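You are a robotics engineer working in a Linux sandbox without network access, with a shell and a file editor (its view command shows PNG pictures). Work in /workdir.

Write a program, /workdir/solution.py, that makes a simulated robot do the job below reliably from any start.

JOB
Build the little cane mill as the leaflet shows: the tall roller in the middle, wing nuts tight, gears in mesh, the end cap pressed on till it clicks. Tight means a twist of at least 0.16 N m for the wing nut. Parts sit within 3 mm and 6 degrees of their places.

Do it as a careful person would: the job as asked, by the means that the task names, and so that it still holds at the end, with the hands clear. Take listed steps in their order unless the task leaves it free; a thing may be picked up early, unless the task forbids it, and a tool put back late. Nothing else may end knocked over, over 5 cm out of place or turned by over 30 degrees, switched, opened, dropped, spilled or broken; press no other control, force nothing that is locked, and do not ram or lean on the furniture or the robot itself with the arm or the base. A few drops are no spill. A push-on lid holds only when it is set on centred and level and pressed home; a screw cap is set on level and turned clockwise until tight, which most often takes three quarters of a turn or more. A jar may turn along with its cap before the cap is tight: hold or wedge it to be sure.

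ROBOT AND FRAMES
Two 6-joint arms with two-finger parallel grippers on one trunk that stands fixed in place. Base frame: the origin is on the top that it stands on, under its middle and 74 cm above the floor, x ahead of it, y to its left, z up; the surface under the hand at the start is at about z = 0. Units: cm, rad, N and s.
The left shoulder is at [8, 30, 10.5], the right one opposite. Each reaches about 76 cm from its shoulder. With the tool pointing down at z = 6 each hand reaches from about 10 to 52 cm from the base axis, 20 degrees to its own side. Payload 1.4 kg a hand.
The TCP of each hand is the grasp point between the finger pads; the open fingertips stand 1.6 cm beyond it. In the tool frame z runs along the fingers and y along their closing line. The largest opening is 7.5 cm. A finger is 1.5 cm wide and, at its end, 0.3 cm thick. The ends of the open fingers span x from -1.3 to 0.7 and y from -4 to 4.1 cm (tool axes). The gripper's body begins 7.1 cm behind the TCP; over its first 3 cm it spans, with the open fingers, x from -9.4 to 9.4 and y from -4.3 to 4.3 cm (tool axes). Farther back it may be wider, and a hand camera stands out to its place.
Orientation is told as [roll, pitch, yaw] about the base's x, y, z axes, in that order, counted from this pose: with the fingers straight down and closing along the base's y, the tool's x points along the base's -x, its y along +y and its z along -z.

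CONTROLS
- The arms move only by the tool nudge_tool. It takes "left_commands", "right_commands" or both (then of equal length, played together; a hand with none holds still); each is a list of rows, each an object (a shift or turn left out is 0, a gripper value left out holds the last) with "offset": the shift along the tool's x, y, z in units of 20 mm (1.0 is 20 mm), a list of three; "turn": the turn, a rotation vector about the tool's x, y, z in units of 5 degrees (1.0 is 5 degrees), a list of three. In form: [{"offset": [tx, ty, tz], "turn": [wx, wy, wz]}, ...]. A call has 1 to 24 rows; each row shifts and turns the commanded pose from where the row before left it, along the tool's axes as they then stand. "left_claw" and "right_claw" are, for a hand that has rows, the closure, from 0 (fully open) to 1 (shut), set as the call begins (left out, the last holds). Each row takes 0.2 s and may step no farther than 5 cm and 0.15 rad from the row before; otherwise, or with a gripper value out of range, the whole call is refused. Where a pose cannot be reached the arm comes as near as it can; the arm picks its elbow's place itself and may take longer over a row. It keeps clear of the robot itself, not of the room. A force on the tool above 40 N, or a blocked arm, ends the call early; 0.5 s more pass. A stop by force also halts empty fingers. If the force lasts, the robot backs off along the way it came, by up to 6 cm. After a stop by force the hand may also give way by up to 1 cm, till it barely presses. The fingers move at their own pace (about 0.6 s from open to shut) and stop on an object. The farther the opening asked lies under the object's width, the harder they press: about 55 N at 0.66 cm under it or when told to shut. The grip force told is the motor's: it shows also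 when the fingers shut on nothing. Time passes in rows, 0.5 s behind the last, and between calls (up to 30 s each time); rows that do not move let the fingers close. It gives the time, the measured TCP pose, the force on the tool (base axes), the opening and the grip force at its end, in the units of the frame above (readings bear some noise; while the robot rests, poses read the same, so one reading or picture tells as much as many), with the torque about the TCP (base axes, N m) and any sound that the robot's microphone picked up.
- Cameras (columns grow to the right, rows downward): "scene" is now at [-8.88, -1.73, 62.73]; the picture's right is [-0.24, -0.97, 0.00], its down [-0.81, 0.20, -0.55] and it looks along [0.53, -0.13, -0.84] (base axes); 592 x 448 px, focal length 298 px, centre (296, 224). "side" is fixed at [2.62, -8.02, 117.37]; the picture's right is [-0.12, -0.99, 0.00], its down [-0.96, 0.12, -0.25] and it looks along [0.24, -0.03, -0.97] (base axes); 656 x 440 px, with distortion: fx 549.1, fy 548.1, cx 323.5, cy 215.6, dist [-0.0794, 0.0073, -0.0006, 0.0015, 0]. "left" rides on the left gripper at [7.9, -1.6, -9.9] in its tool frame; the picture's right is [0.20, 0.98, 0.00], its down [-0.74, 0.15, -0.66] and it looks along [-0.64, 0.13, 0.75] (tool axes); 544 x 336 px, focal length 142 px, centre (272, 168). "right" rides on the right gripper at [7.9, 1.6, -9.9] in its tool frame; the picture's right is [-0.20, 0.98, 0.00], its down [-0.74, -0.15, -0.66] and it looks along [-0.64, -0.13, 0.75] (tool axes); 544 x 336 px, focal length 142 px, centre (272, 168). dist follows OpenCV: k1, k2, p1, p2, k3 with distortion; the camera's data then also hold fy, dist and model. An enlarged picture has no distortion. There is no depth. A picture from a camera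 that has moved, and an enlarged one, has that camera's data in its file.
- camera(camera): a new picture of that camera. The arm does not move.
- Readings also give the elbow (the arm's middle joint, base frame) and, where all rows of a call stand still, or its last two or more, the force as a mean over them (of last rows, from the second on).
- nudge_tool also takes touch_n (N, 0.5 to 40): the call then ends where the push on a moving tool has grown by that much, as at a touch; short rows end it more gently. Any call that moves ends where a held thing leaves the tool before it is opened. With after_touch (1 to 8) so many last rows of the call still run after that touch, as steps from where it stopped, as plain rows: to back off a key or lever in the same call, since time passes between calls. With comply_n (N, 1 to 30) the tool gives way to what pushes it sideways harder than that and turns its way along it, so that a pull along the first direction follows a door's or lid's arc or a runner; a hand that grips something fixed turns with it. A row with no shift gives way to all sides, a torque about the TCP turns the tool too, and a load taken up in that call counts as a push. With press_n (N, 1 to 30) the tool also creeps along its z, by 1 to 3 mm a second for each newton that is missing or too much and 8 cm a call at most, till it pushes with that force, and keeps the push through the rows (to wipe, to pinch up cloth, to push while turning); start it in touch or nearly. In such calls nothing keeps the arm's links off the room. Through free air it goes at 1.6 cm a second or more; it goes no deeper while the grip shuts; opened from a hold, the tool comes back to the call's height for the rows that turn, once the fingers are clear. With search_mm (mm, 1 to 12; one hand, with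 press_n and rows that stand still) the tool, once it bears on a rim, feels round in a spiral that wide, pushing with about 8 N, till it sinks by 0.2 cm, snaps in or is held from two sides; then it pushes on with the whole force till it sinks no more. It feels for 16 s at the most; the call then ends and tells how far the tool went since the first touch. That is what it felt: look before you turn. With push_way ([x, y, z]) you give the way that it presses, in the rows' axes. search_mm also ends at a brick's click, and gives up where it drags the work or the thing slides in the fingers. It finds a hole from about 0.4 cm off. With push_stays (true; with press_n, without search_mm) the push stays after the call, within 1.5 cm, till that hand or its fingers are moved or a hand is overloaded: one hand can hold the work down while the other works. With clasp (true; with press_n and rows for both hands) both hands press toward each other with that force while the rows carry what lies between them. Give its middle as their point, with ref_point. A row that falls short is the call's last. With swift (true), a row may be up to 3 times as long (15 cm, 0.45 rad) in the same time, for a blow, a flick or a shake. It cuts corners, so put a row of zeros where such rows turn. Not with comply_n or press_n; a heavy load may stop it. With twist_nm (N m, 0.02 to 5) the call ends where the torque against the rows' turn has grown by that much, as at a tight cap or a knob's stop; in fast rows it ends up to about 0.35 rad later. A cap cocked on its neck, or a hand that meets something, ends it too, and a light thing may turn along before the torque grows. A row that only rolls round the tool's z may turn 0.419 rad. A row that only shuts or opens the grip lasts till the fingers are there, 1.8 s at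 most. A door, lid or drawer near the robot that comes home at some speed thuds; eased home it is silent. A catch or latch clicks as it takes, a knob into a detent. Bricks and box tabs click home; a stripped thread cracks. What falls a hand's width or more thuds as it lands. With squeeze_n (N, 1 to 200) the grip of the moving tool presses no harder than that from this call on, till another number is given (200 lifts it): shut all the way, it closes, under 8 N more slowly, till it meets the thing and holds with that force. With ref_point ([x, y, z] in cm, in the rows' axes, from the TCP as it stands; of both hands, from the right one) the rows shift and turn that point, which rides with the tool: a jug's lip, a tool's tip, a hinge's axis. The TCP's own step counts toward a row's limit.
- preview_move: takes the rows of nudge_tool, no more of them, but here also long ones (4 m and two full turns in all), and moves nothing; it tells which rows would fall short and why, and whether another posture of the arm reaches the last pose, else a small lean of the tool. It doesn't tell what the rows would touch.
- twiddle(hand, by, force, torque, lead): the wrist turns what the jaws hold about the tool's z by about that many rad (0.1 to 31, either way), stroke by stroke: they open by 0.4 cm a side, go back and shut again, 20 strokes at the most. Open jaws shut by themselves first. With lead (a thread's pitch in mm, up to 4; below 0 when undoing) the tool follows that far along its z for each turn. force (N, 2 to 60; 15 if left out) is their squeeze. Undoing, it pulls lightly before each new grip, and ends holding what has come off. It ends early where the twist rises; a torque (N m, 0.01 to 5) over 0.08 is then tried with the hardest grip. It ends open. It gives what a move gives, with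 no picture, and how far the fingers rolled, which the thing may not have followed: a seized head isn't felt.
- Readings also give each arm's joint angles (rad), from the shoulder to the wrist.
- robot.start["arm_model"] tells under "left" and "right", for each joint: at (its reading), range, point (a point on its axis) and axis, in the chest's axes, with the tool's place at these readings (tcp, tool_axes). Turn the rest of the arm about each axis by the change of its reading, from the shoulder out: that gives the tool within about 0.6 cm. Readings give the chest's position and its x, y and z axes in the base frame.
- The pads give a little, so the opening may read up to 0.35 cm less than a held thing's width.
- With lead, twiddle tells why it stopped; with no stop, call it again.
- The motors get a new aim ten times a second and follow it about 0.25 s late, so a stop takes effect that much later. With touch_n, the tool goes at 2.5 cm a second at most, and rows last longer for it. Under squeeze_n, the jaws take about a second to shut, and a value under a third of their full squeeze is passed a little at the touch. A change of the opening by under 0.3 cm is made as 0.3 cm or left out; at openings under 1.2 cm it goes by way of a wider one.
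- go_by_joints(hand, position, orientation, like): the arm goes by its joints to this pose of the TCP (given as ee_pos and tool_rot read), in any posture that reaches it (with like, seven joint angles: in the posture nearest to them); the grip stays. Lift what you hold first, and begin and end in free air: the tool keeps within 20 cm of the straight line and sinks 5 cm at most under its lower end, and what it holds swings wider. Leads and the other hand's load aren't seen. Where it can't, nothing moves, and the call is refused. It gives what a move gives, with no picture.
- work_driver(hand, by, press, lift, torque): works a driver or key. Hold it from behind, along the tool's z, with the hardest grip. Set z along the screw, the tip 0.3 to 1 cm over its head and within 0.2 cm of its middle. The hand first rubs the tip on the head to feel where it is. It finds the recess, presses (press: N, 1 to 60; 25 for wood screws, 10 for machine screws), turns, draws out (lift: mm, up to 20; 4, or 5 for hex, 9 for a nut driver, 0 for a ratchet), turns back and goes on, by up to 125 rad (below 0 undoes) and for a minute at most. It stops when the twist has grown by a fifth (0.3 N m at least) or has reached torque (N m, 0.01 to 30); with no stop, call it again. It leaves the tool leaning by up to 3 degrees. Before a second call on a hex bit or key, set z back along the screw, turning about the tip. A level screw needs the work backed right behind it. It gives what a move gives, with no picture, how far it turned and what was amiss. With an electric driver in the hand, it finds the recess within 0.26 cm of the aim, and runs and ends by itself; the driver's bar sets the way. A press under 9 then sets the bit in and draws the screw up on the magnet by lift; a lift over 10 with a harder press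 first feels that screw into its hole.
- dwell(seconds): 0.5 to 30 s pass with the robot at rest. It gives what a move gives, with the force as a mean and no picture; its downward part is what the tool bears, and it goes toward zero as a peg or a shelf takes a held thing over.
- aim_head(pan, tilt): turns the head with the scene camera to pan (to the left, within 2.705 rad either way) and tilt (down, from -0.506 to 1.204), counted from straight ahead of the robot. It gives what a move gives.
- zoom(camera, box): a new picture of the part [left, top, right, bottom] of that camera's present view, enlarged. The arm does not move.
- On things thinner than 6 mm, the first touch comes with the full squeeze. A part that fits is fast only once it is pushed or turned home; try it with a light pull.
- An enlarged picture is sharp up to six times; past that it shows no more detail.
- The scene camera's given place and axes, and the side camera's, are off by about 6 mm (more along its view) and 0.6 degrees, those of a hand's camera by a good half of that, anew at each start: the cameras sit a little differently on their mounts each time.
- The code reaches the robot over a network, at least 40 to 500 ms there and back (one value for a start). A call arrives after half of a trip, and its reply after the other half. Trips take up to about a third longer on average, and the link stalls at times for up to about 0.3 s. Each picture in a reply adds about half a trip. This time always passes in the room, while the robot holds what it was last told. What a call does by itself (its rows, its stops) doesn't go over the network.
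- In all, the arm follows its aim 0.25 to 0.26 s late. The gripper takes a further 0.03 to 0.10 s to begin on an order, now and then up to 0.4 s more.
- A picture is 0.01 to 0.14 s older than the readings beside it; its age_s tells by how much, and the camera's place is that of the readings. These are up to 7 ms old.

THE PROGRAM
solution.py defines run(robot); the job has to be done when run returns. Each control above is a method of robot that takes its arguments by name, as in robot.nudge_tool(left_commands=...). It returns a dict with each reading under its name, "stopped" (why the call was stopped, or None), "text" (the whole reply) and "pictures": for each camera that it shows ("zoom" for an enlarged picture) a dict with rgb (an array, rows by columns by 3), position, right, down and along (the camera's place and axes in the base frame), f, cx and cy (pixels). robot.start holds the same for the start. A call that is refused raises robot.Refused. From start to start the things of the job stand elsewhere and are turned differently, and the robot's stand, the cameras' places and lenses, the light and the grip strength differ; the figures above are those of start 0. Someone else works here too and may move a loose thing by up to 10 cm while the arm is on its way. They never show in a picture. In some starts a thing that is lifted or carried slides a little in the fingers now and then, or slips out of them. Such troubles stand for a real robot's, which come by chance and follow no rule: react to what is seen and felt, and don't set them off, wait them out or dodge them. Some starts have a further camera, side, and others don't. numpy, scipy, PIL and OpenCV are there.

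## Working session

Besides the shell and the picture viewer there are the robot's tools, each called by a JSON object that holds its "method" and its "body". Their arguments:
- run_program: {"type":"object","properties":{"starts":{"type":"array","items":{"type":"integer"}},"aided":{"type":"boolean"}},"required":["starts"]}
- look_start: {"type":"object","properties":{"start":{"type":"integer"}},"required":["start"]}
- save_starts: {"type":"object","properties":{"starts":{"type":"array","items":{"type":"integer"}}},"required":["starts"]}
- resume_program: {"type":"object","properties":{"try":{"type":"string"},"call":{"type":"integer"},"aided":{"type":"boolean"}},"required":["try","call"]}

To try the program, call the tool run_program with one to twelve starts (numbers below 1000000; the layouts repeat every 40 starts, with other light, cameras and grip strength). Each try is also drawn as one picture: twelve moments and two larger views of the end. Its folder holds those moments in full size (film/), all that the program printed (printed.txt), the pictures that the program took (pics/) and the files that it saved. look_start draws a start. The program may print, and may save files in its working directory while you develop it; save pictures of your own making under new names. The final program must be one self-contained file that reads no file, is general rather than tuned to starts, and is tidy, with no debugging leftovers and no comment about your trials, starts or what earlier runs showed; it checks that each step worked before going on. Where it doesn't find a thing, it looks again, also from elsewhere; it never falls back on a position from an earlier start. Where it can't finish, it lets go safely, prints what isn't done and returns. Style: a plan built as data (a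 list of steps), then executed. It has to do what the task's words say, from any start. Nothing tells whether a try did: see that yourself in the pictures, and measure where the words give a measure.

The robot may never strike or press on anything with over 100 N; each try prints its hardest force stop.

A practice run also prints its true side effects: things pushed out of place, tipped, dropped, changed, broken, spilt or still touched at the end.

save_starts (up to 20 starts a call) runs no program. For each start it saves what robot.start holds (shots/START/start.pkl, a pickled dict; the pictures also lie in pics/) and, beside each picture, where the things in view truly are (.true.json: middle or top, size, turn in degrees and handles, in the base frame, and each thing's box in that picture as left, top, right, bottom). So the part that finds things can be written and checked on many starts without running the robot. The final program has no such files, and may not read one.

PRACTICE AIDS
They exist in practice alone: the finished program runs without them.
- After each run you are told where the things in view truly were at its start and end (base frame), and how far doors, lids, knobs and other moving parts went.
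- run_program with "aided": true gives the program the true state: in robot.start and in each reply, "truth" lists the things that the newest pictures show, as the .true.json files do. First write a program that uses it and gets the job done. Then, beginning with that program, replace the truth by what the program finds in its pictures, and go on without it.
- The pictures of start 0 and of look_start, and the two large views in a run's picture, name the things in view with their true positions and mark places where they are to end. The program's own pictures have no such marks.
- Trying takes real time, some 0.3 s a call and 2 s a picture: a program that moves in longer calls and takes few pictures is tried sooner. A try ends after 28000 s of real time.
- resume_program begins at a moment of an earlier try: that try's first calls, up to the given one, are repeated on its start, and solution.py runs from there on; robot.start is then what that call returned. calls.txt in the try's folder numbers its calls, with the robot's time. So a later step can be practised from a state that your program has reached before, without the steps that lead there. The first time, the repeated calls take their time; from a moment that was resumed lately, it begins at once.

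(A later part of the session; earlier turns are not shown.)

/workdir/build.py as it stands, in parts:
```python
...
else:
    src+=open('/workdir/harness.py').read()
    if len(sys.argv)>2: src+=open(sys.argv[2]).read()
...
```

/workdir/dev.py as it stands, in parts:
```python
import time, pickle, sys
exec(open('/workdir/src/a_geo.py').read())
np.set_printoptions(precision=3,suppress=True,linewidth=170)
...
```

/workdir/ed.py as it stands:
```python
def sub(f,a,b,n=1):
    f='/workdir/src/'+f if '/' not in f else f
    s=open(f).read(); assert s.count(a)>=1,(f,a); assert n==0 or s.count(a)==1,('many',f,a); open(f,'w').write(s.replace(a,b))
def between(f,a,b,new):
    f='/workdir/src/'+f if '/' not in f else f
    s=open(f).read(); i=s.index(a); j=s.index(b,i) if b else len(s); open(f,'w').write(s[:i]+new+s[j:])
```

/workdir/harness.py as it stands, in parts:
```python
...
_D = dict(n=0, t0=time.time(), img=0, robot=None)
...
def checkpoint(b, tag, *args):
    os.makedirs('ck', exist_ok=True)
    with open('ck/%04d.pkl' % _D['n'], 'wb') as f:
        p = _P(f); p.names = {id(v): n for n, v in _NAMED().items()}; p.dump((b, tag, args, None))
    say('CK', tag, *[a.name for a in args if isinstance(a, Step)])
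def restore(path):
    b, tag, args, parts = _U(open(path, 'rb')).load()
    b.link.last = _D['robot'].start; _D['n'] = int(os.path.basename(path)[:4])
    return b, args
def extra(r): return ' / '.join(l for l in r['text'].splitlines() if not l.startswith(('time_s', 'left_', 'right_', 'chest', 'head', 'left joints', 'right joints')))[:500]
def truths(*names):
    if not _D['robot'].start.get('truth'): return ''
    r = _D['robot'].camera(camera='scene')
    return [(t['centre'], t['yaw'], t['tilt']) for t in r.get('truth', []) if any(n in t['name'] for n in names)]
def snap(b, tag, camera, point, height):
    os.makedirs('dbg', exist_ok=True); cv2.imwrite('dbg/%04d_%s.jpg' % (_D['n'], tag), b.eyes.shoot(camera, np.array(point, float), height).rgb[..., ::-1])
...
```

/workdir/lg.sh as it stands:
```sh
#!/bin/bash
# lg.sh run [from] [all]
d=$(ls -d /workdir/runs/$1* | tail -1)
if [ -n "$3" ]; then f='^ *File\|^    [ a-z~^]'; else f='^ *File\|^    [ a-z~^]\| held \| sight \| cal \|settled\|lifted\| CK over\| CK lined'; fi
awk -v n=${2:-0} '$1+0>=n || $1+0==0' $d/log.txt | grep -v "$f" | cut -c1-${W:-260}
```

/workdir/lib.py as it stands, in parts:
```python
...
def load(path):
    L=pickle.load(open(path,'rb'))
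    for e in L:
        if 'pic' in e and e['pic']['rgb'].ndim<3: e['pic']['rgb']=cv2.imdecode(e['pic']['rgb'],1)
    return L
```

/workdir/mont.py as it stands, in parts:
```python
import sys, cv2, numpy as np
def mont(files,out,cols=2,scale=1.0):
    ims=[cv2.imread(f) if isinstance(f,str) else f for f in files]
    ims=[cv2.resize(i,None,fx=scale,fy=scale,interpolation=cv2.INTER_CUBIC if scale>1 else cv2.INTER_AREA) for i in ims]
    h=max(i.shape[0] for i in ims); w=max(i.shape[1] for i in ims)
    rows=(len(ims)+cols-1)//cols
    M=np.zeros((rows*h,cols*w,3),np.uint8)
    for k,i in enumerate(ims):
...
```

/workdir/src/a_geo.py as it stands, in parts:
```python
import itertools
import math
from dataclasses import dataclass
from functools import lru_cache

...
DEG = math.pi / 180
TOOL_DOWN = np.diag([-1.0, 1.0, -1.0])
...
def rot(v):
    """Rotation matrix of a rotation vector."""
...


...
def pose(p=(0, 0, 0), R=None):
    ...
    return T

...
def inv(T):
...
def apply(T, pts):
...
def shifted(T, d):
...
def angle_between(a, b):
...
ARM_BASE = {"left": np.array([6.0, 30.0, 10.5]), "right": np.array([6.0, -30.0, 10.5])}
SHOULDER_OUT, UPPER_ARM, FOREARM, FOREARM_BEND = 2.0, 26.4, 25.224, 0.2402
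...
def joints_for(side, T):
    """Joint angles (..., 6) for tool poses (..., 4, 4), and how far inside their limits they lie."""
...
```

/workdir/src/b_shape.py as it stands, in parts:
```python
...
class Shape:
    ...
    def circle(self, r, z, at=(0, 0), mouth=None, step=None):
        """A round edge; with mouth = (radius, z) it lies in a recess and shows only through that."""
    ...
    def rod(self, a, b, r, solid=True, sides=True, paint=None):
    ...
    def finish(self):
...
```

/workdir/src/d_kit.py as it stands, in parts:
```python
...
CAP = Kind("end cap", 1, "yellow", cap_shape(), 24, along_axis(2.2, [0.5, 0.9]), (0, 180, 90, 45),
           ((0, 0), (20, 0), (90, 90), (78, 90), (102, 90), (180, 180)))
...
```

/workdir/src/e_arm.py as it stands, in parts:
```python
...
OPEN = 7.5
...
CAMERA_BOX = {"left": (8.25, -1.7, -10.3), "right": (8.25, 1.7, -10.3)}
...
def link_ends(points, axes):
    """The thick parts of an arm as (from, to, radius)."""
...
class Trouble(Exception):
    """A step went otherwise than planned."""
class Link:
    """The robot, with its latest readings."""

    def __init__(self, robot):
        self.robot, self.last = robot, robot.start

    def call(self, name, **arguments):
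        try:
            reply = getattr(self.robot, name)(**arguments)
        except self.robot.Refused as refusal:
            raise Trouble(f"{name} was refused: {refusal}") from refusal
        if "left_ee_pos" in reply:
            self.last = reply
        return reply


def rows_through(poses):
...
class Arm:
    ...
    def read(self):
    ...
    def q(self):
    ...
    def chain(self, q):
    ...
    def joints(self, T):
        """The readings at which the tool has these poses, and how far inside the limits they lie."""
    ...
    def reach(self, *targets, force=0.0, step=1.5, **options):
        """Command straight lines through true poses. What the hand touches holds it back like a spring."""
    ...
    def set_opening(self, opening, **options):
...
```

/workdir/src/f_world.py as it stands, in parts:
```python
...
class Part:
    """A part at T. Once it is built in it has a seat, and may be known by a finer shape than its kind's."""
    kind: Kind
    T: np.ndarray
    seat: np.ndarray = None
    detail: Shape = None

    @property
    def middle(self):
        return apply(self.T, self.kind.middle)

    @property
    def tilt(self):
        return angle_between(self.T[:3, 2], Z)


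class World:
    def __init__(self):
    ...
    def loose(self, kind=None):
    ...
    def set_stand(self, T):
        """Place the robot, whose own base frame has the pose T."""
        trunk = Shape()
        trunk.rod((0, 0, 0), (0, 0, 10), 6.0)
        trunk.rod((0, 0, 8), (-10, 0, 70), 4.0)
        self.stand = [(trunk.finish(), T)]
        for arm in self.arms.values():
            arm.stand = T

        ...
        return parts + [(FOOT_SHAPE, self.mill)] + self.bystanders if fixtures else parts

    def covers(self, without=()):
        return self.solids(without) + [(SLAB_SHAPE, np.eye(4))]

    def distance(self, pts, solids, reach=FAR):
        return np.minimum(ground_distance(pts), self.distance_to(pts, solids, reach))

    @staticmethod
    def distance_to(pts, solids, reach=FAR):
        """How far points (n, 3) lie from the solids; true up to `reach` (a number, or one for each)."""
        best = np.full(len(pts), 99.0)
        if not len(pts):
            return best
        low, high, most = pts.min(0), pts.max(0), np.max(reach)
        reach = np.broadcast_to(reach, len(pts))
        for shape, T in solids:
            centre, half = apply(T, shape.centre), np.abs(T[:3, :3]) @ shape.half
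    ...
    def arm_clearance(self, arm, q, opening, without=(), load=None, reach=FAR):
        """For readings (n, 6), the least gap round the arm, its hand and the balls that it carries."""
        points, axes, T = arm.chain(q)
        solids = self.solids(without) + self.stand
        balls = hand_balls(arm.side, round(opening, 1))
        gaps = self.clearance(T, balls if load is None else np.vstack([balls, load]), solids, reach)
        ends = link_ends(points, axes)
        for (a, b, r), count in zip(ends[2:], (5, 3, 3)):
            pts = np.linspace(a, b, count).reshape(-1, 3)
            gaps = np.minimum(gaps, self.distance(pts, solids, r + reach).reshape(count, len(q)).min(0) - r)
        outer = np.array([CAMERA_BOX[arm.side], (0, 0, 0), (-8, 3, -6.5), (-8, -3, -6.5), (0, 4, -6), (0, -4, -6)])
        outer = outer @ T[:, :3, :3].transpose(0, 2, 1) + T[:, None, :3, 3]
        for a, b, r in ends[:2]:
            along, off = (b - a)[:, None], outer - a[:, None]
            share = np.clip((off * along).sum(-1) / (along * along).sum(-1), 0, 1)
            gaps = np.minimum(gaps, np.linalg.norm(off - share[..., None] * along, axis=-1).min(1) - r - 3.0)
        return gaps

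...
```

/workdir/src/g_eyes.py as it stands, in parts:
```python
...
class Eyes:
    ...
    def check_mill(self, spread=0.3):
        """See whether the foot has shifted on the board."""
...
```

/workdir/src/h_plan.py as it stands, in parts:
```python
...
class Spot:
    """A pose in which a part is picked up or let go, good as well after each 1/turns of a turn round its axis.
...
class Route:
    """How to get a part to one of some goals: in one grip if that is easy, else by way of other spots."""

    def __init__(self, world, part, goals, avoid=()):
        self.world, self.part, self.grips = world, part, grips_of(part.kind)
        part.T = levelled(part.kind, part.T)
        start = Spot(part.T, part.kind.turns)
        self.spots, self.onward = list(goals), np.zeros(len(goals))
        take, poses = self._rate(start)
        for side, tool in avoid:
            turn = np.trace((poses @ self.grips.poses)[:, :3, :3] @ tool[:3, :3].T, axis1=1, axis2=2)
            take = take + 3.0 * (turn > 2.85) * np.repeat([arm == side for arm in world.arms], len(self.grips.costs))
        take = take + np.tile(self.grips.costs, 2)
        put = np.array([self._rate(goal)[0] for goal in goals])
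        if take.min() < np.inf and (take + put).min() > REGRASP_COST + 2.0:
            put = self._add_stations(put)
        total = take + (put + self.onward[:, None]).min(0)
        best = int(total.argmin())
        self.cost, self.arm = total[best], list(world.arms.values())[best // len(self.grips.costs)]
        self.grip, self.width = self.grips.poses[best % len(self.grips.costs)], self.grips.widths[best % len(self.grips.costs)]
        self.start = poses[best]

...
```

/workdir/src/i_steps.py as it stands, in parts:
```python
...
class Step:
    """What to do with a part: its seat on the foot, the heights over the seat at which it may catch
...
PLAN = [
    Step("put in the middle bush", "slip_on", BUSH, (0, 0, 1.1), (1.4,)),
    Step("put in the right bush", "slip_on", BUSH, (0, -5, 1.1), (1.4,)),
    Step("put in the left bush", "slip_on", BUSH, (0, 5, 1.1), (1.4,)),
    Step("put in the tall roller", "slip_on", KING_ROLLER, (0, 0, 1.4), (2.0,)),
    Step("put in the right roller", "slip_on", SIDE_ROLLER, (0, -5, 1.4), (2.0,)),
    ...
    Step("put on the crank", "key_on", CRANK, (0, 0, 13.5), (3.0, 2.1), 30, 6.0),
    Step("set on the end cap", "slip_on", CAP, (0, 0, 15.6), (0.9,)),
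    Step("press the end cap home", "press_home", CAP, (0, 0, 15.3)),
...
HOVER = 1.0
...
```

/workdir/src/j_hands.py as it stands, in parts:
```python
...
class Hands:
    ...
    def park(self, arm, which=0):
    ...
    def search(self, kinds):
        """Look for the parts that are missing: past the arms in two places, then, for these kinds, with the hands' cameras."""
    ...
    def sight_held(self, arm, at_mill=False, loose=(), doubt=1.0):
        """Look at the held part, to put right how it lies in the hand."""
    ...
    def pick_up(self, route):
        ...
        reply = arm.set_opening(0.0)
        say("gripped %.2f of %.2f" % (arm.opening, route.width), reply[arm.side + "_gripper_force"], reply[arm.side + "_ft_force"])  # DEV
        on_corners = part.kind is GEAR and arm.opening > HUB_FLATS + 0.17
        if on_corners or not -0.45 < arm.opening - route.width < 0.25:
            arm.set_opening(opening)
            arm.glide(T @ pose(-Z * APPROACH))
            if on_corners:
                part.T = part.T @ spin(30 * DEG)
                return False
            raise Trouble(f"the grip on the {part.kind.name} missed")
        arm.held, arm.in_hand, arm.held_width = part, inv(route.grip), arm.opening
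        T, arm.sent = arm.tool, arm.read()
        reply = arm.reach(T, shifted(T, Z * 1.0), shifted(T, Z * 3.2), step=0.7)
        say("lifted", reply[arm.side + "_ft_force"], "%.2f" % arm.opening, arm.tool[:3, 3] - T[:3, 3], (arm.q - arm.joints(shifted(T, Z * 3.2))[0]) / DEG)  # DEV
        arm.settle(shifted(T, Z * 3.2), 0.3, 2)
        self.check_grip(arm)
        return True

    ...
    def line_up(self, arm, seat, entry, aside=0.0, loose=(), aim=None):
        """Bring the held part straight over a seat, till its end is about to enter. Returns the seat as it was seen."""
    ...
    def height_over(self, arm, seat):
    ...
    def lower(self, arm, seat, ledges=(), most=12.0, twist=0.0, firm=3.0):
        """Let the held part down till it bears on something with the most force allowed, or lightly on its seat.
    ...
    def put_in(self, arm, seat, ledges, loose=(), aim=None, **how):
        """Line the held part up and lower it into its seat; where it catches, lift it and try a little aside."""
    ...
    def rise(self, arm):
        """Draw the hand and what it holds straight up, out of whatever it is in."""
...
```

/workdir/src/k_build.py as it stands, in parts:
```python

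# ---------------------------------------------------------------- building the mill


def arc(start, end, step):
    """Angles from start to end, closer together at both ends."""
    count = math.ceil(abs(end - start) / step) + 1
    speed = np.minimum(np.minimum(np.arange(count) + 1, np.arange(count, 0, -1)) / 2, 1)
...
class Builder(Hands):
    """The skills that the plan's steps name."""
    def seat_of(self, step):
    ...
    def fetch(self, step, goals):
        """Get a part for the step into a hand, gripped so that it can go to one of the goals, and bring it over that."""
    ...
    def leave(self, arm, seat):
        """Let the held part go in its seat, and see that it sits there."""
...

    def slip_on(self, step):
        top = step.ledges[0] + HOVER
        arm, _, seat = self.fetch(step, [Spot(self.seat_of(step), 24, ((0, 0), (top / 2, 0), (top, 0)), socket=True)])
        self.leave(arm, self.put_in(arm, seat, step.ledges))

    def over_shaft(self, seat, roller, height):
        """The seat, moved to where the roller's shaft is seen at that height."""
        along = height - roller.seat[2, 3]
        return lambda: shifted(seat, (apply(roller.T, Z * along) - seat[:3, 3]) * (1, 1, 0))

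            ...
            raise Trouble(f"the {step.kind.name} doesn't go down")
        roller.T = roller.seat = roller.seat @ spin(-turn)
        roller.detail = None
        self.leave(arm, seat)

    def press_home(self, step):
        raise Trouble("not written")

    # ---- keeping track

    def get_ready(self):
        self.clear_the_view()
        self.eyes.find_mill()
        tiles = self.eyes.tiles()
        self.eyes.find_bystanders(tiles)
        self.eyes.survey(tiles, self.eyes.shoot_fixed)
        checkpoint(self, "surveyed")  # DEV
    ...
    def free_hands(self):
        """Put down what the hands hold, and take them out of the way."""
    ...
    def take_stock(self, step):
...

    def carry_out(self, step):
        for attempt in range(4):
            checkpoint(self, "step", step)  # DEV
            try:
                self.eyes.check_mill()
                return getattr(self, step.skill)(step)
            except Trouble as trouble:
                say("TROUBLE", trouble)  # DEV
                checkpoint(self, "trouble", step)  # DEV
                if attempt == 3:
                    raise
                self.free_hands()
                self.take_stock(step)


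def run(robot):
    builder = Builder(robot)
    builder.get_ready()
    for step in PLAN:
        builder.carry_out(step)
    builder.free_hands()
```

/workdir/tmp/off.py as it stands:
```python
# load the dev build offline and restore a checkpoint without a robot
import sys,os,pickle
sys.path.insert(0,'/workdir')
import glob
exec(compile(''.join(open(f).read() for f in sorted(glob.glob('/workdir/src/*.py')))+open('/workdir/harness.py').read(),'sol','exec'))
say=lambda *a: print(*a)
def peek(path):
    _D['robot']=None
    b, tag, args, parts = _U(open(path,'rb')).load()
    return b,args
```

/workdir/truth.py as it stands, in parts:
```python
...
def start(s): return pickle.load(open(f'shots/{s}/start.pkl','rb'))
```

View /workdir/tmp/a.png

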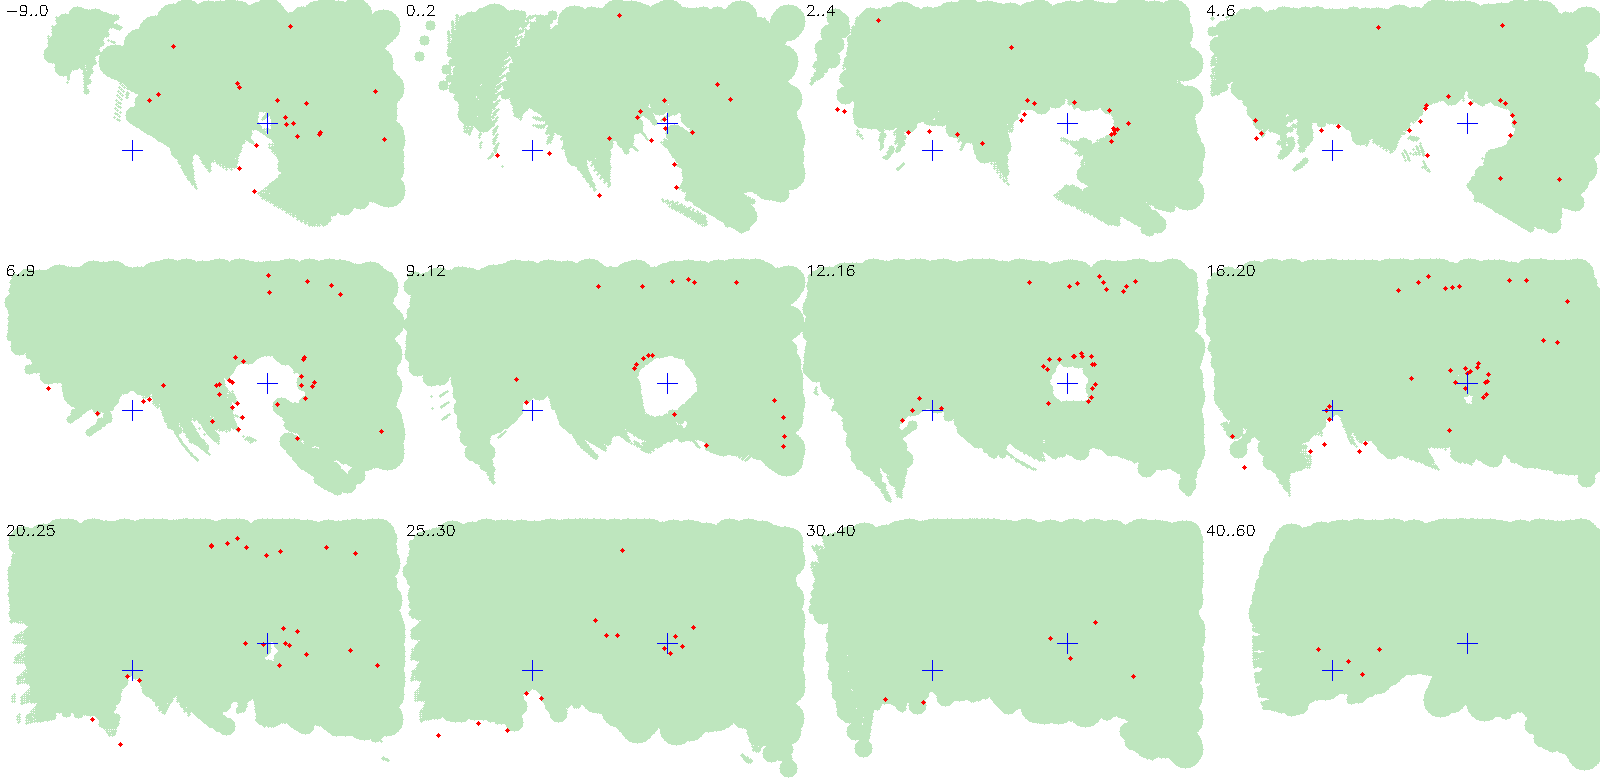

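```bash
cd /workdir && cat >> tmp/t9.py <<'E'
print('-----')
def pts(side,q):
    P,A,T=chain(side,q); p=np.array([apply(T,(x,0,z)) for x,z in [(0,1.6),(0,0),(0,-2),(0,-4),(-2,-2),(-4,-4),(-4.4,-7),(-4.4,-10),(-4.4,-13),(-8,-6),(0,-7),(8,-10),(4,-10)]])
    return p*[1,-1,1] if side=='left' else p
PF=np.array([pts(*x) for x in F]); PC=np.array([pts(*x) for x in C])
nearF=np.linalg.norm(PF[:,1,:2]-[6,-30],axis=1)<18; nearC=np.linalg.norm(PC[:,1,:2]-[6,-30],axis=1)<18
PF,PC=PF[nearF],PC[nearC]; print(len(PF),len(PC))
def dist(P,v):
    c=np.array([6+v[0],-30,0]); d=np.maximum(abs(P-c)-v[1:4],0); db=np.linalg.norm(d,axis=-1)
    return db
def loss(v):
    r=v[4:17]
    g=lambda P:(dist(P,v)-r).min(1)
    return (1/(1+np.exp(np.clip(g(PF)*3,-30,30)))).sum()*1.0+(1/(1+np.exp(np.clip(-(g(PC)-0.0)*3,-30,30)))).sum()
best=None
for s in range(3):
    r=optimize.differential_evolution(loss,[(-3,3),(0,8),(0,12),(0,8)]+[(0,9)]*13,seed=s,maxiter=60,popsize=8,polish=True); v=r.x
    g=lambda P:(dist(P,v)-v[4:17]).min(1); print(v,(g(PF)<0).sum(),(g(PC)<0).sum(),np.bincount((dist(PC,v)-v[4:17]).argmin(1)[g(PC)<0],minlength=13))
E
export OMP_NUM_THREADS=1 OPENBLAS_NUM_THREADS=1; python3 tmp/t9.py | sed -n '/-----/,$p'
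```

```text
-----
2450 204
[0.22 1.29 0.85 1.05 0.86 0.79 2.23 3.89 2.84 2.68 2.15 4.68 6.07 4.82 6.7  0.7  2.34] 1 12 [1 0 0 0 0 0 0 0 1 3 6 1 0]
[0.17 1.12 0.75 0.42 1.12 1.33 1.7  2.86 3.18 1.58 2.28 4.18 6.39 5.19 6.93 0.86 0.13] 0 11 [1 0 0 0 1 0 0 0 1 3 4 1 0]
[0.22 1.3  0.87 0.96 0.84 1.13 2.25 1.11 3.04 1.54 1.64 4.26 6.08 4.83 6.69 0.69 3.04] 1 12 [1 0 0 0 1 0 0 0 1 3 5 1 0]
```

```bash
cd /workdir && sed -i 's/.sum()\*1.0+/.sum()*0.2+/; s/maxiter=60,popsize=8/maxiter=120,popsize=8/' tmp/t9.py && cat >> tmp/t9.py <<'E'
print([(dist(pts('right',np.array(q))[None],v)-v[4:17]).round(1) for q in ([-1.71,0.08,2.23,1.24,-0.2,0.27],[-1.7,0.08,2.31,1.16,-0.2,0.29],[-1.68,0.09,2.38,1.07,-0.21,0.3])])
E
export OMP_NUM_THREADS=1 OPENBLAS_NUM_THREADS=1; python3 tmp/t9.py | sed -n '/-----/,$p'; grep -n -i 'body\|trunk' start0/*.txt | head
```

```text
-----
2450 204
[0.73 0.   5.02 8.   2.17 5.27 6.76 8.46 4.75 8.58 8.5  9.   1.19 6.49 0.69 7.94 3.75] 358 151 [ 0 11  0 57  0 30  4  7  0  6  0 36  0]
[0.76 0.07 4.81 8.   0.79 1.52 7.03 8.5  2.4  8.62 9.   3.18 8.39 3.43 4.24 8.07 3.9 ] 360 149 [ 0  0 12 54  0 31 13  0  1  0  0 38  0]
[0.67 0.   4.65 8.   2.73 5.47 4.68 8.67 6.33 8.85 9.   8.91 6.16 6.72 4.99 8.15 4.67] 360 149 [ 0 10  0 55  0 30 10  2  0  5  0 37  0]
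[array([[ 5.9,  3.6,  5. ,  1.7,  4.9,  4.8,  6.1,  7.8, 12.5, 11.1,  6.8,  3.2,  7.3]]), array([[ 5. ,  2.7,  4.1,  0.7,  3.9,  3.7,  5. ,  6.4, 10.9, 10. ,  5.5,  1.4,  5.5]]), array([[ 4.6,  2.2,  3.5,  0.1,  3.3,  3. ,  4.3,  5.5,  9.7,  9.2,  4.7, -0.2,  4. ]])]grep: start0/*.txt: No such file or directory
```

```bash
cd /workdir && cat > exp/x.py <<'E'
def experiment(robot):
    b, (step,) = restore('/workdir/runs/035_start20/ck/1026.pkl'); b.world.lost = []
    out = []; rng = np.random.default_rng(0)
    for side, arm in b.world.arms.items():
        b.park(arm)
    side = 'right'; arm = b.world.arms[side]; q0 = arm.q
    while len(out) < 700:
        a = rng.uniform(-2.2, 1.9); u = np.array([math.cos(a), math.sin(a), 0])
        R = rot(rng.normal(0, .4, 3) * (1, 1, 0)) @ rot(Z * rng.uniform(-4, 4)) @ TOOL_DOWN
        z = rng.uniform(1.6, 4.5)
        Ts = np.array([pose(ARM_BASE[side] * (1, 1, 0) + u * r + Z * z, R) for r in np.r_[22, 19, np.arange(17, 6, -0.7)]])
        Q, room = joints_for(side, Ts); k = np.argmax(np.r_[room, -1] < 0.03)
        if k < 9 or R[2, 2] > -0.5: continue
        Q = Q[:k]; mid = np.array([Q[0, 0], 0, 1.3, .5, 0, 0])
        Q = np.vstack([np.linspace(q0, mid, 5)[1:], np.linspace(mid, Q[0], 3)[1:-1], Q])
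        try: r = robot.preview_move(**{side + '_commands': rows_through([arm.read(), *chain(side, Q)[2]])})
        except robot.Refused as e: r = dict(text='REFUSED ' + str(e))
        out.append((side, Q, r['text']))
    pickle.dump(out, open('self.pkl', 'wb'))
E
python3 build.py dev exp/x.py
```

```text
2529 lines
ATTR? pkl
```

{"method": "resume_program", "body": {"try": "035_start20", "call": 1026}}

```text
start 20: the program ran to its end; ended at 1433 s after 702 calls; force stops 0; side effects: none; picture: runs/039_start20/film.png
truly, at the start (base frame, cm): bronze bush middle [32.7, 28.1, 2.4], turned -125.0 degrees; side roller middle [49.1, 31.4, 7.1], turned -27.0 degrees; iron gear middle [46.1, -37.2, 2.4], turned -40.0 degrees; bronze bush middle [22.7, 15.7, 2.4], turned 103.0 degrees; king roller middle [46.5, 8.0, 8.9], turned -90.0 degrees; iron gear middle [49.1, -50.8, 2.4], turned 175.0 degrees; bronze bush middle [22.8, 24.3, 2.4], turned -6.0 degrees; side roller middle [46.5, 17.0, 7.2], turned -90.0 degrees; iron gear middle [33.9, -55.4, 2.4], turned -62.0 degrees; spacer tube middle [27.0, 16.0, 5.0], turned -90.0 degrees; spacer tube middle [27.0, 8.0, 5.0], turned -90.0 degrees; bridge plate middle [47.5, -12.0, 2.5], turned -90.0 degrees; mill crank middle [32.9, -37.8, 4.7], turned 100.0 degrees; wing nut middle [17.1, -27.1, 1.1], turned -118.0 degrees; wing nut middle [25.2, -57.4, 1.1], turned 36.0 degrees; end cap middle [17.3, -47.3, 0.8], turned 128.0 degrees
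truly, at the end (base frame, cm): side roller middle [32.5, -16.9, 8.5], turned -72.0 degrees; iron gear middle [32.6, -11.9, 13.5], turned 49.0 degrees; king roller middle [32.6, -11.9, 10.2], turned -81.0 degrees; iron gear middle [32.6, -6.9, 13.5], turned -127.0 degrees; side roller middle [32.6, -6.9, 8.5], turned -120.0 degrees; iron gear middle [32.5, -16.9, 13.5], turned 51.0 degrees; spacer tube middle [32.4, -1.2, 7.5], turned -120.0 degrees; spacer tube middle [32.6, -22.7, 7.5], turned -132.0 degrees; bridge plate middle [32.5, -11.9, 11.8], turned -90.0 degrees; mill crank middle [37.9, -7.6, 17.9], turned 39.0 degrees; wing nut middle [32.5, -1.2, 13.3], turned -136.0 degrees; wing nut middle [32.5, -22.8, 13.3], turned 144.0 degrees; end cap middle [17.3, -47.3, 0.8], turned 128.0 degrees
```

```bash
cd /workdir && cat > tmp/t9.py <<'E'
exec(open('tmp/off.py').read())
import re
o=pickle.load(open('runs/039_start20/self.pkl','rb'))
F,C=[],[]
for side,Q,t in o:
    m=re.search(r'short: row ([\d, ]+) \(row (\d+): (.*?);',t)
    k=int(m.group(2))-1 if m else len(Q)
    F+=list(Q[5:k])
    if m and 'body' in m.group(3) and k>5: C.append((Q[k]+Q[k-1])/2)
F,C=np.array(F),np.array(C); print(len(F),len(C))
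TF,TC=chain('right',F)[2],chain('right',C)[2]
im=np.full((520,1500,3),255,np.uint8)
for n,pt in enumerate([(0,0,0),(0,0,-4),(-4.4,0,-7)]):
    o=np.array([n*500,0]); px=lambda p:(o+np.array([250-(p[1]+30)*12,300-(p[0]-6)*12])).astype(int)
    for T in TF[::3]: cv2.circle(im,tuple(px(apply(T,pt))),1,(0,170,0),-1)
    for T in TC: cv2.circle(im,tuple(px(apply(T,pt))),2,(0,0,255),-1)
    cv2.drawMarker(im,tuple(px((6,-30))),(255,0,0))
cv2.imwrite('tmp/a.png',im)
# spheres of hand against spheres of base
def gapof(T,v,nh,nb):
    H=v[:3*nh].reshape(nh,3); B=v[3*nh:].reshape(nb,4)
    P=np.column_stack([H[:,0],0*H[:,0],H[:,1]])@T[:,:3,:3].transpose(0,2,1)+T[:,None,:3,3]-[6,-30,0]
    P[...,1]=abs(P[...,1])
    return (np.linalg.norm(P[:,:,None]-B[:,:3],axis=-1)-H[:,2,None]-B[:,3]).reshape(len(T),-1)
rng=np.random.default_rng(0); res=[]
for s in range(8):
    v0=np.r_[0,-3,3,8,-10,2,-5,-6,3,0,0,2, 0,5,4,5, 0,0,12,5, 0,0,20,3]+rng.normal(0,1,24)
    f=lambda v:np.r_[gapof(TC,v,4,3).min(1),np.minimum(gapof(TF[::3],v,4,3).min(1),0)*.7,.02*(v-v0)]
    r=optimize.least_squares(f,v0,loss='soft_l1',f_scale=.3,max_nfev=40); res.append((r.cost,r.x))
res.sort(key=lambda e:e[0]); v=res[0][1]; print([round(e[0],1) for e in res]); print(v[:12].reshape(-1,3)); print(v[12:].reshape(-1,4))
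g=gapof(TC,v,4,3); print(np.percentile(g.min(1),[2,10,50,90,98]),np.bincount(g.argmin(1),minlength=12).reshape(4,3),np.percentile(gapof(TF,v,4,3).min(1),[0,.5,2]))
E
export OMP_NUM_THREADS=1 OPENBLAS_NUM_THREADS=1; python3 tmp/t9.py
```

```text
4986 613
[np.float64(75.7), np.float64(82.9), np.float64(83.0), np.float64(83.4), np.float64(83.5), np.float64(87.2), np.float64(94.4), np.float64(96.6)]
[[ -6.39  -7.06   6.38]
 [  9.61 -11.26   2.5 ]
 [ -1.67  -6.49   6.46]
 [ -1.36  -2.06   4.9 ]]
[[ 0.34  6.97  3.76  2.4 ]
 [-0.67 -1.11 10.32  5.74]
 [ 1.25  0.48 57.49 38.02]]
[-1.65 -0.81  0.04  1.    2.  ] [[ 75  27   0]
 [ 10  96  40]
 [ 99 102   0]
 [164   0   0]] [-2.41 -1.23 -0.55]
```

View /workdir/tmp/a.png

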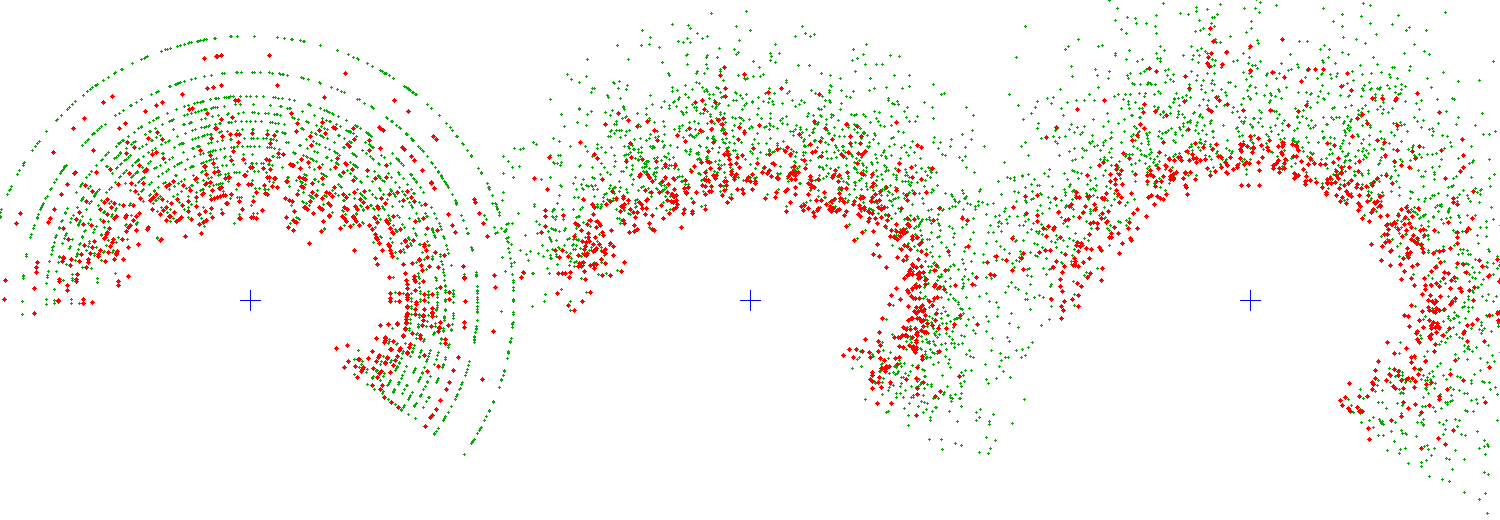

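```bash
cd /workdir && python3 - <<'E'
s=open('tmp/t9.py').read(); s=s[:s.index('# spheres of hand')]
s+='''
def gapof(Q,v):
    Pn,A,T=Q
    H=v[:20].reshape(5,4); cam=v[20:24]; hx,hy,z0,z1,rb,rs,zs,ru=v[24:32]
    H=np.vstack([H,H*[1,-1,1,1],cam])
    P=H[:,:3]@T[:,:3,:3].transpose(0,2,1)+T[:,None,:3,3]
    D=P-[6,-30,0]
    plate=np.linalg.norm(np.maximum(abs(D-[0,0,z0])-[abs(hx),abs(hy),0],0),axis=-1)-rb
    sh=np.linalg.norm(D-[0,0,zs],axis=-1)-rs
    a,b=Pn[:,1,None],Pn[:,2,None]; t=np.clip(((P-a)*(b-a)).sum(-1)/((b-a)**2).sum(-1),0,1)
    up=np.linalg.norm(P-a-t[...,None]*(b-a),axis=-1)-ru
    return (np.stack([plate,sh,up],-1)-H[:,3,None]).reshape(len(T),-1)
QC,QF,QA=chain('right',C),chain('right',F[::3]),chain('right',F)
rng=np.random.default_rng(0); res=[]
for s in range(8):
    v0=np.r_[0,2,0,2, -1,2,-3,3, -7,2,-6,3, -1,2,-7,3, -4.4,0,-12,4, 8,1.7,-10,3, 1,7,2,0,3,5,9,4]+rng.normal(0,.6,32)
    f=lambda v:np.r_[gapof(QC,v).min(1),np.minimum(gapof(QF,v).min(1),0)*.7,.05*(v-v0)]
    r=optimize.least_squares(f,v0,loss='soft_l1',f_scale=.3,max_nfev=40); res.append((r.cost,r.x))
res.sort(key=lambda e:e[0]); print([round(e[0],1) for e in res])
for c,v in res[:2]:
    print(v[:24].reshape(-1,4)); print(v[24:])
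    g=gapof(QC,v); print(np.percentile(g.min(1),[2,10,50,90,98]),np.bincount(g.argmin(1),minlength=33).reshape(11,3).T,np.percentile(gapof(QA,v).min(1),[0,.5,2]))
    print(gapof(chain('right',np.array([[-1.71,0.08,2.23,1.24,-0.2,0.27],[-1.7,0.08,2.31,1.16,-0.2,0.29],[-1.68,0.09,2.38,1.07,-0.21,0.3]])),v).min(1))
'''
open('tmp/t9.py','w').write(s)
E
export OMP_NUM_THREADS=1 OPENBLAS_NUM_THREADS=1; python3 tmp/t9.py
```

```text
4986 613
[np.float64(33.9), np.float64(35.4), np.float64(35.5), np.float64(35.5), np.float64(35.5), np.float64(35.6), np.float64(35.9), np.float64(36.0)]
[[  0.6    2.27  -0.22   1.51]
 [ -2.77   1.93  -2.49   2.6 ]
 [ -7.77   2.91  -6.9    3.2 ]
 [  0.     3.    -5.5    2.57]
 [ -2.19  -1.05  -7.58   4.78]
 [  8.18   1.88 -11.81   2.85]]
[1.05 7.7  4.54 1.84 1.93 2.5  8.8  3.52]
[-0.84 -0.41 -0.    0.51  1.01] [[ 49  34  23  22   8  58  40  34  52  10   9]
 [  0   0   0   0   0   0   0   0   0   0   0]
 [  0   0   9  29  36   0   1  11  26  25 137]] [-1.01 -0.33 -0.04]
[1.02 0.1  0.49]
[[  0.64   2.28   0.31   1.35]
 [ -1.52   1.05  -2.43   3.52]
 [ -7.04   1.92  -6.76   4.16]
 [ -0.49   2.68  -6.13   3.17]
 [ -3.02  -1.47 -11.16   3.39]
 [  8.64   1.94 -11.75   2.54]]
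[ 0.72  7.29  4.38 -0.55  2.35  4.97 10.04  3.47]
[-0.84 -0.44  0.    0.53  0.98] [[ 37  41  36  24   0  38  61  46  50   0   8]
 [  0   0   0   0   0   0   0   0   5   0  31]
 [  0   0  13  43   7   0   0  16  44   5 108]] [-1.49 -0.4  -0.05]
[0.91 0.15 0.5 ]
```

```bash
cd /workdir && python3 - <<'E'
from ed import *
s=open('src/d_kit.py').read()
s+='''

def body_clearance(side, q):
    """For readings (n, 6), how far the hand is from where the robot stops it short of its own arm and foot plate."""
    points, _, T = chain(side, q)
    balls = np.array([(0.6, 2.3, -0.2, 1.5), (-2.8, 1.9, -2.5, 2.6), (-7.8, 2.9, -6.9, 3.2), (0, 3, -5.5, 2.6), (-2.2, 1, -7.6, 4.8)])
    balls = np.vstack([balls, balls * (1, -1, 1, 1), (*CAMERA_BOX[side][:2], -11.8, 2.9)])
    pts = balls[:, :3] @ T[:, :3, :3].transpose(0, 2, 1) + T[:, None, :3, 3]
    to_plate = np.linalg.norm(np.maximum(abs(pts - ARM_BASE[side] + 6 * Z) - (1.05, 7.7, 0), 0), axis=-1) - 2.2
    off, along = pts - points[:, 1:2], points[:, 2:3] - points[:, 1:2]
    share = np.clip((off * along).sum(-1) / UPPER_ARM ** 2, 0, 1)
    return (np.minimum(to_plate, np.linalg.norm(off - share[..., None] * along, axis=-1) - 3.8) - balls[:, 3]).min(1)
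'''
open('src/d_kit.py','w').write(s)
between('f_world.py',"        ends = link_ends(points, axes)\n","    @staticmethod\n    def load_of",'''        for (a, b, r), count in zip(link_ends(points, axes)[2:], (5, 3, 3)):
            pts = np.linspace(a, b, count).reshape(-1, 3)
            gaps = np.minimum(gaps, self.distance(pts, solids, r + reach).reshape(count, len(q)).min(0) - r)
        return np.minimum(gaps, body_clearance(arm.side, q))

''')
sub('f_world.py',"""        self.stand = [(trunk.finish(), T)]""","""        for shoulder in ARM_BASE.values():
            trunk.rod(shoulder * (1, 1, 0), shoulder + 4 * Z, 4.5)
        self.stand = [(trunk.finish(), T)]""")
sub('f_world.py',"""    detail: Shape = None

""","""    detail: Shape = None
    misses: tuple = ()

""")
sub('f_world.py','''may be known by a finer shape than its kind's."""''','''may be known by a finer shape than its kind's.
    Misses are the hands and tool poses with which it has been gripped in vain."""''')
sub('h_plan.py',"def __init__(self, world, part, goals, avoid=()):","def __init__(self, world, part, goals):")
sub('h_plan.py',"for side, tool in avoid:","for side, tool in part.misses:")
sub('j_hands.py',"""                return False
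            raise""","""                return False
            part.misses += ((arm.side, T),)
            raise""")
E
cat > exp/x.py <<'E'
def trial(b, step):
    top = step.ledges[0] + HOVER
    arm, _, seat = b.fetch(step, [Spot(b.seat_of(step), 24, ((0, 0), (top / 2, 0), (top, 0)), socket=True)])
    seat = b.line_up(arm, seat, 0.9)
    checkpoint(b, 'lined', arm.side, seat)
    say(b.lower(arm, shifted(seat, -0.5 * Z), (1.4,), most=9))
    say('TRUE', truths('cap', 'crank'))
    checkpoint(b, 'low', arm.side, seat)
    snap(b, 'cap', arm.side, seat[:3, 3], 6); snap(b, 'cap', 'scene', seat[:3, 3], 6)
Builder.slip_on = trial
def experiment(robot):
    b, (step,) = restore('/workdir/runs/037_start20/ck/1075.pkl')
    b.world.set_stand(b.world.stand[0][1])
    b.carry_out(step)
E
python3 build.py dev exp/x.py;  cat > tmp/t9.py <<'E'
exec(open('tmp/off.py').read())
b,(step,)=peek('runs/037_start20/ck/1075.pkl')
w=b.world; part=w.loose(CAP)[0]; w.set_stand(w.stand[0][1])
r=Route(w,part,[Spot(b.seat_of(step), 24, ((0, 0), (1, 0), (2, 0)), socket=True)]); arm=r.arm; print(r.cost,arm.side,angle_between((r.start@r.grip)[:3,2],-Z)/DEG)
for back in (4,2,0):
    T=r.start@r.grip@pose(-Z*back); q,room=arm.joints(T); print(q,room,body_clearance(arm.side,q[None]))
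E
export OMP_NUM_THREADS=1 OPENBLAS_NUM_THREADS=1; python3 tmp/t9.py
```

```text
2534 lines
3.4269976622607965 right 30.557287298149983
[-1.41  0.16  2.14  1.28 -0.09  0.08] 0.18669268487128288 [2.27]
[-1.4   0.16  2.22  1.2  -0.1   0.08] 0.26685353226404174 [1.38]
[-1.39  0.17  2.29  1.11 -0.1   0.09] 0.34993881897393053 [1.19]
```

{"method": "resume_program", "body": {"try": "037_start20", "call": 1075, "aided": true}}

```text
start 20: the program ran to its end; ended at 1450 s after 37 calls; force stops 0; side effects: mill cap is still touched; picture: runs/040_start20/film.png
truly, at the start (base frame, cm): bronze bush middle [32.7, 28.1, 2.4], turned -125.0 degrees; side roller middle [49.1, 31.4, 7.1], turned -27.0 degrees; iron gear middle [46.1, -37.2, 2.4], turned -40.0 degrees; bronze bush middle [22.7, 15.7, 2.4], turned 103.0 degrees; king roller middle [46.5, 8.0, 8.9], turned -90.0 degrees; iron gear middle [49.1, -50.8, 2.4], turned 175.0 degrees; bronze bush middle [22.8, 24.3, 2.4], turned -6.0 degrees; side roller middle [46.5, 17.0, 7.2], turned -90.0 degrees; iron gear middle [33.9, -55.4, 2.4], turned -62.0 degrees; spacer tube middle [27.0, 16.0, 5.0], turned -90.0 degrees; spacer tube middle [27.0, 8.0, 5.0], turned -90.0 degrees; bridge plate middle [47.5, -12.0, 2.5], turned -90.0 degrees; mill crank middle [32.9, -37.8, 4.7], turned 100.0 degrees; wing nut middle [17.1, -27.1, 1.1], turned -118.0 degrees; wing nut middle [25.2, -57.4, 1.1], turned 36.0 degrees; end cap middle [17.3, -47.3, 0.8], turned 128.0 degrees
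truly, at the end (base frame, cm): side roller middle [32.5, -16.9, 8.5], turned -72.0 degrees; iron gear middle [32.6, -11.9, 13.5], turned 49.0 degrees; king roller middle [32.6, -11.9, 10.2], turned -80.0 degrees; iron gear middle [32.6, -6.9, 13.5], turned -127.0 degrees; side roller middle [32.6, -6.9, 8.5], turned -120.0 degrees; iron gear middle [32.5, -16.9, 13.5], turned 51.0 degrees; spacer tube middle [32.4, -1.2, 7.5], turned -120.0 degrees; spacer tube middle [32.6, -22.7, 7.5], turned -132.0 degrees; bridge plate middle [32.5, -11.9, 11.8], turned -90.0 degrees; mill crank middle [37.9, -7.6, 17.9], turned 39.0 degrees; wing nut middle [32.5, -1.2, 13.3], turned -136.0 degrees; wing nut middle [32.5, -22.8, 13.3], turned 144.0 degrees; end cap middle [32.6, -12.0, 17.5], turned 34.0 degrees; mill foot middle [31.3, -12.0, 7.7], turned -90.0 degrees; mill board middle [36.5, -12.0, 1.7], turned -90.0 degrees; mill leaflet middle [64.0, -12.0, 13.3], turned -90.0 degrees
```

```bash
cd /workdir && W=200 ./lg.sh 040 0 all | tail -70; python3 mont.py tmp/a.png 2 1 runs/040_start20/dbg/*cap.jpg
```

```text
1075    0 CK step set on the end cap
1077    2 mill 0.66 [244, 161] [-0.04  0.05 -0.  ] -0.05
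1077    3 route set on the end cap right 3.4 [-20.48 -28.08  -0.42] tilt 1 w 2.2 lean 31 [ 0.   -0.45  1.91]
1082    7 sight end cap [0.63 0.   0.  ] [210, 0, 0] part [-0.04  0.    0.02] tool [ 0.15 -0.01 -0.11]
1086   10 at grip None [-0.02 -0.03 -0.01] open 4.00/4.00 [-0.7, -0.7, 1.2]
1087   11 gripped 2.09 of 2.20 51.5 [-0.4, -1.3, 0.7]
1088   14 lifted [-0.7, 1.8, -0.5] 2.09 [-0.01 -0.07  3.05] [-0.09  0.2   0.09 -0.4   0.04 -0.02]
1091   16 held end cap [0.63 0.  ] [0.63 0.   0.  ] [147, 0, 0] place [ 0.08 -0.01  0.07] [0.04 0.09 0.01] tool [-0. -0. -0.] 0.0
1094   33 CK over set on the end cap
1098   37 held end cap [0.65 0.38] [0.64 0.66 0.   0.  ] [147, 147, 0, 0] place [ 0.01  0.   -0.02] [ 0.08 -0.09 -0.  ] tool [-0.03 -0.04  0.13] 0.3
1098   37   off [-0.02  0.07  1.23] [-0.11 -0.17  0.  ]
1103   45 held end cap [0.65 0.37] [0.64 0.67 0.   0.  ] [147, 147, 0, 0] place [0. 0. 0.] [ 0.03  0.01 -0.  ] tool [ 0.04  0.   -0.07] 0.2
1103   45   off [ 0.   -0.01  0.27] [-0.3  -0.41  0.  ]
1103   45 CK lined
1104   51    down 0 [-0.03  0.07  1.09] [ 0.31 -0.42  0.1 ] [3.5, 2.3, 2.5] 
1105   64    down 0 [ 0.21 -0.06  0.51] [ 0.24 -1.73 -0.16] [-3.9, 0.2, 9.7] 
1106   75    down 3 [0.11 0.05 0.49] [-0.1  -0.84 -0.26] [-1.4, -1.5, 2.1] 
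1107   90    down 6 [0.02 0.13 0.38] [ 0.45 -0.65  0.  ] [-0.1, 1.5, 10.1] 
1108   98    down 6 [0.08 0.08 0.37] [ 0.57 -0.79 -0.13] [-1.3, 1.6, 11.3] 
1109  108    down 9 [-0.    0.08  0.2 ] [ 0.83 -0.75 -0.17] [-0.8, 0.1, 14.6] heard: snap
1109  108 0.2032090666434705
1110  110 TRUE [([37.9, -7.6, 17.9], 39.0, 3), ([32.6, -11.9, 17.5], 34.0, 0)]
1110  110 CK low
1112  113 END
```

View /workdir/tmp/a.png

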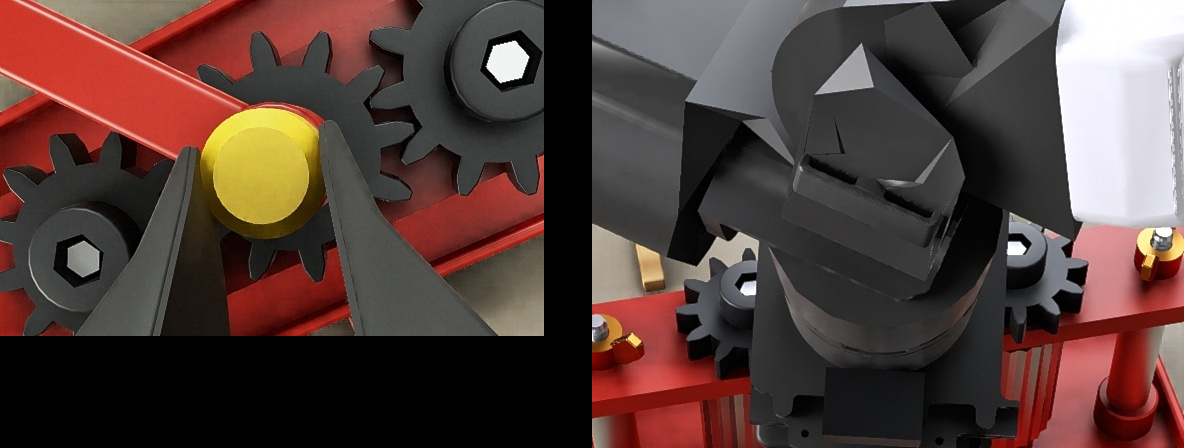

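```bash
cd /workdir && cat runs/040_start20/printed.txt | tail -5 | cut -c1-600; cat runs/0*/moves.txt | grep -o 'heard:.*' | cut -c1-80 | sort | uniq -c; grep -h heard runs/0[0-3]*/moves.txt | head -5 | cut -c1-200
```

```text
      1 heard: snap
```

```bash
cd /workdir && python3 - <<'E'
from ed import *
between('i_steps.py','    Step("set on the end cap"',"]\nHOVER",'''    Step("press on the end cap", "press_on", CAP, (0, 0, 15.6), (0.9,), push=33.0),
''')
sub('e_arm.py','''    """The robot, with its latest readings."""

    def __init__(self, robot):
        self.robot, self.last = robot, robot.start
''','''    """The robot, with its latest readings and the number of clicks that it has heard."""

    def __init__(self, robot):
        self.robot, self.last, self.clicks = robot, robot.start, 0
''')
sub('e_arm.py','''            self.last = reply
''','''            self.last = reply
        self.clicks += bool(re.search(r"heard:.*(snap|click)", reply["text"]))
''')
sub('a_geo.py',"import math\n","import math\nimport re\n")
between('k_build.py',"    def slip_on(self, step):","    def over_shaft",'''    def set_on(self, step, most):
        """Fetch a round part and lower it into its seat. Returns the arm, which still holds it, and the seat."""
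        top = step.ledges[0] + HOVER
        arm, _, seat = self.fetch(step, [Spot(self.seat_of(step), 24, ((0, 0), (top / 2, 0), (top, 0)), socket=True)])
        return arm, self.put_in(arm, seat, step.ledges, most=most)

    def slip_on(self, step):
        self.leave(*self.set_on(step, step.push))

    def press_on(self, step):
        """Set the cap on and press ever harder till it clicks."""
        clicks = self.link.clicks
        arm, seat = self.set_on(step, 6.0)
        for force in np.arange(6.0, step.push + 1, 3.0):
            if self.link.clicks == clicks:
                reply = arm.reach(shifted(seat, -0.2 * Z) @ inv(arm.in_hand), force=force, step=0.3)
                say("   press %.0f" % force, self.height_over(arm, seat), reply[arm.side + "_ft_force"], extra(reply))  # DEV
        if self.link.clicks == clicks:
            raise Trouble("the end cap doesn't click")
        self.leave(arm, seat)

''')
between('k_build.py',"    def press_home(self, step):","    # ---- keeping track","")
sub('k_build.py',"""                continue
            self.sight_held(arm)
""","""                continue
            if in_the_way:
                self.rise(arm)
            self.sight_held(arm)
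""")
between('k_build.py',"    def carry_out(self, step):",None,'''    def carry_out(self, step):
        """Do a step; where it goes wrong, clear up, look again and try anew."""
        for attempt in range(ATTEMPTS):
            checkpoint(self, "step", step)  # DEV
            try:
                if attempt:
                    self.free_hands()
                    self.take_stock(step)
                self.eyes.check_mill()
                return getattr(self, step.skill)(step)
            except MISHAPS as mishap:
                say("TROUBLE", mishap, "" if isinstance(mishap, Trouble) else traceback.format_exc())  # DEV
                if attempt == ATTEMPTS - 1:
                    raise

    def withdraw(self):
        """End with empty hands, clear of the work."""
        try:
            self.free_hands()
        except MISHAPS:
            for arm in self.world.arms.values():
                arm.set_opening(OPEN)


def run(robot):
    builder, to_do = Builder(robot), list(PLAN)
    try:
        builder.get_ready()
        while to_do:
            builder.carry_out(to_do[0])
            to_do.pop(0)
        print("The mill is built.")
    except MISHAPS as mishap:
        say("GAVE UP", traceback.format_exc())  # DEV
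        print(f"Stopped: {mishap}. Not done: {'; '.join(step.name for step in to_do)}.")
    builder.withdraw()
''')
sub('k_build.py',"""building the mill

""","""building the mill

ATTEMPTS = 5
MISHAPS = (Trouble, ArithmeticError, LookupError, ValueError, cv2.error)

""")
E
cat > harness_add.txt <<'E'
E
rm harness_add.txt; python3 - <<'E'
from ed import *
sub('/workdir/harness.py',"""    b.link.last = _D['robot'].start;""","""    b.link.clicks = getattr(b.link, 'clicks', 0); b.link.last = _D['robot'].start;""")
E
python3 build.py dev
```

```text
2554 lines
```

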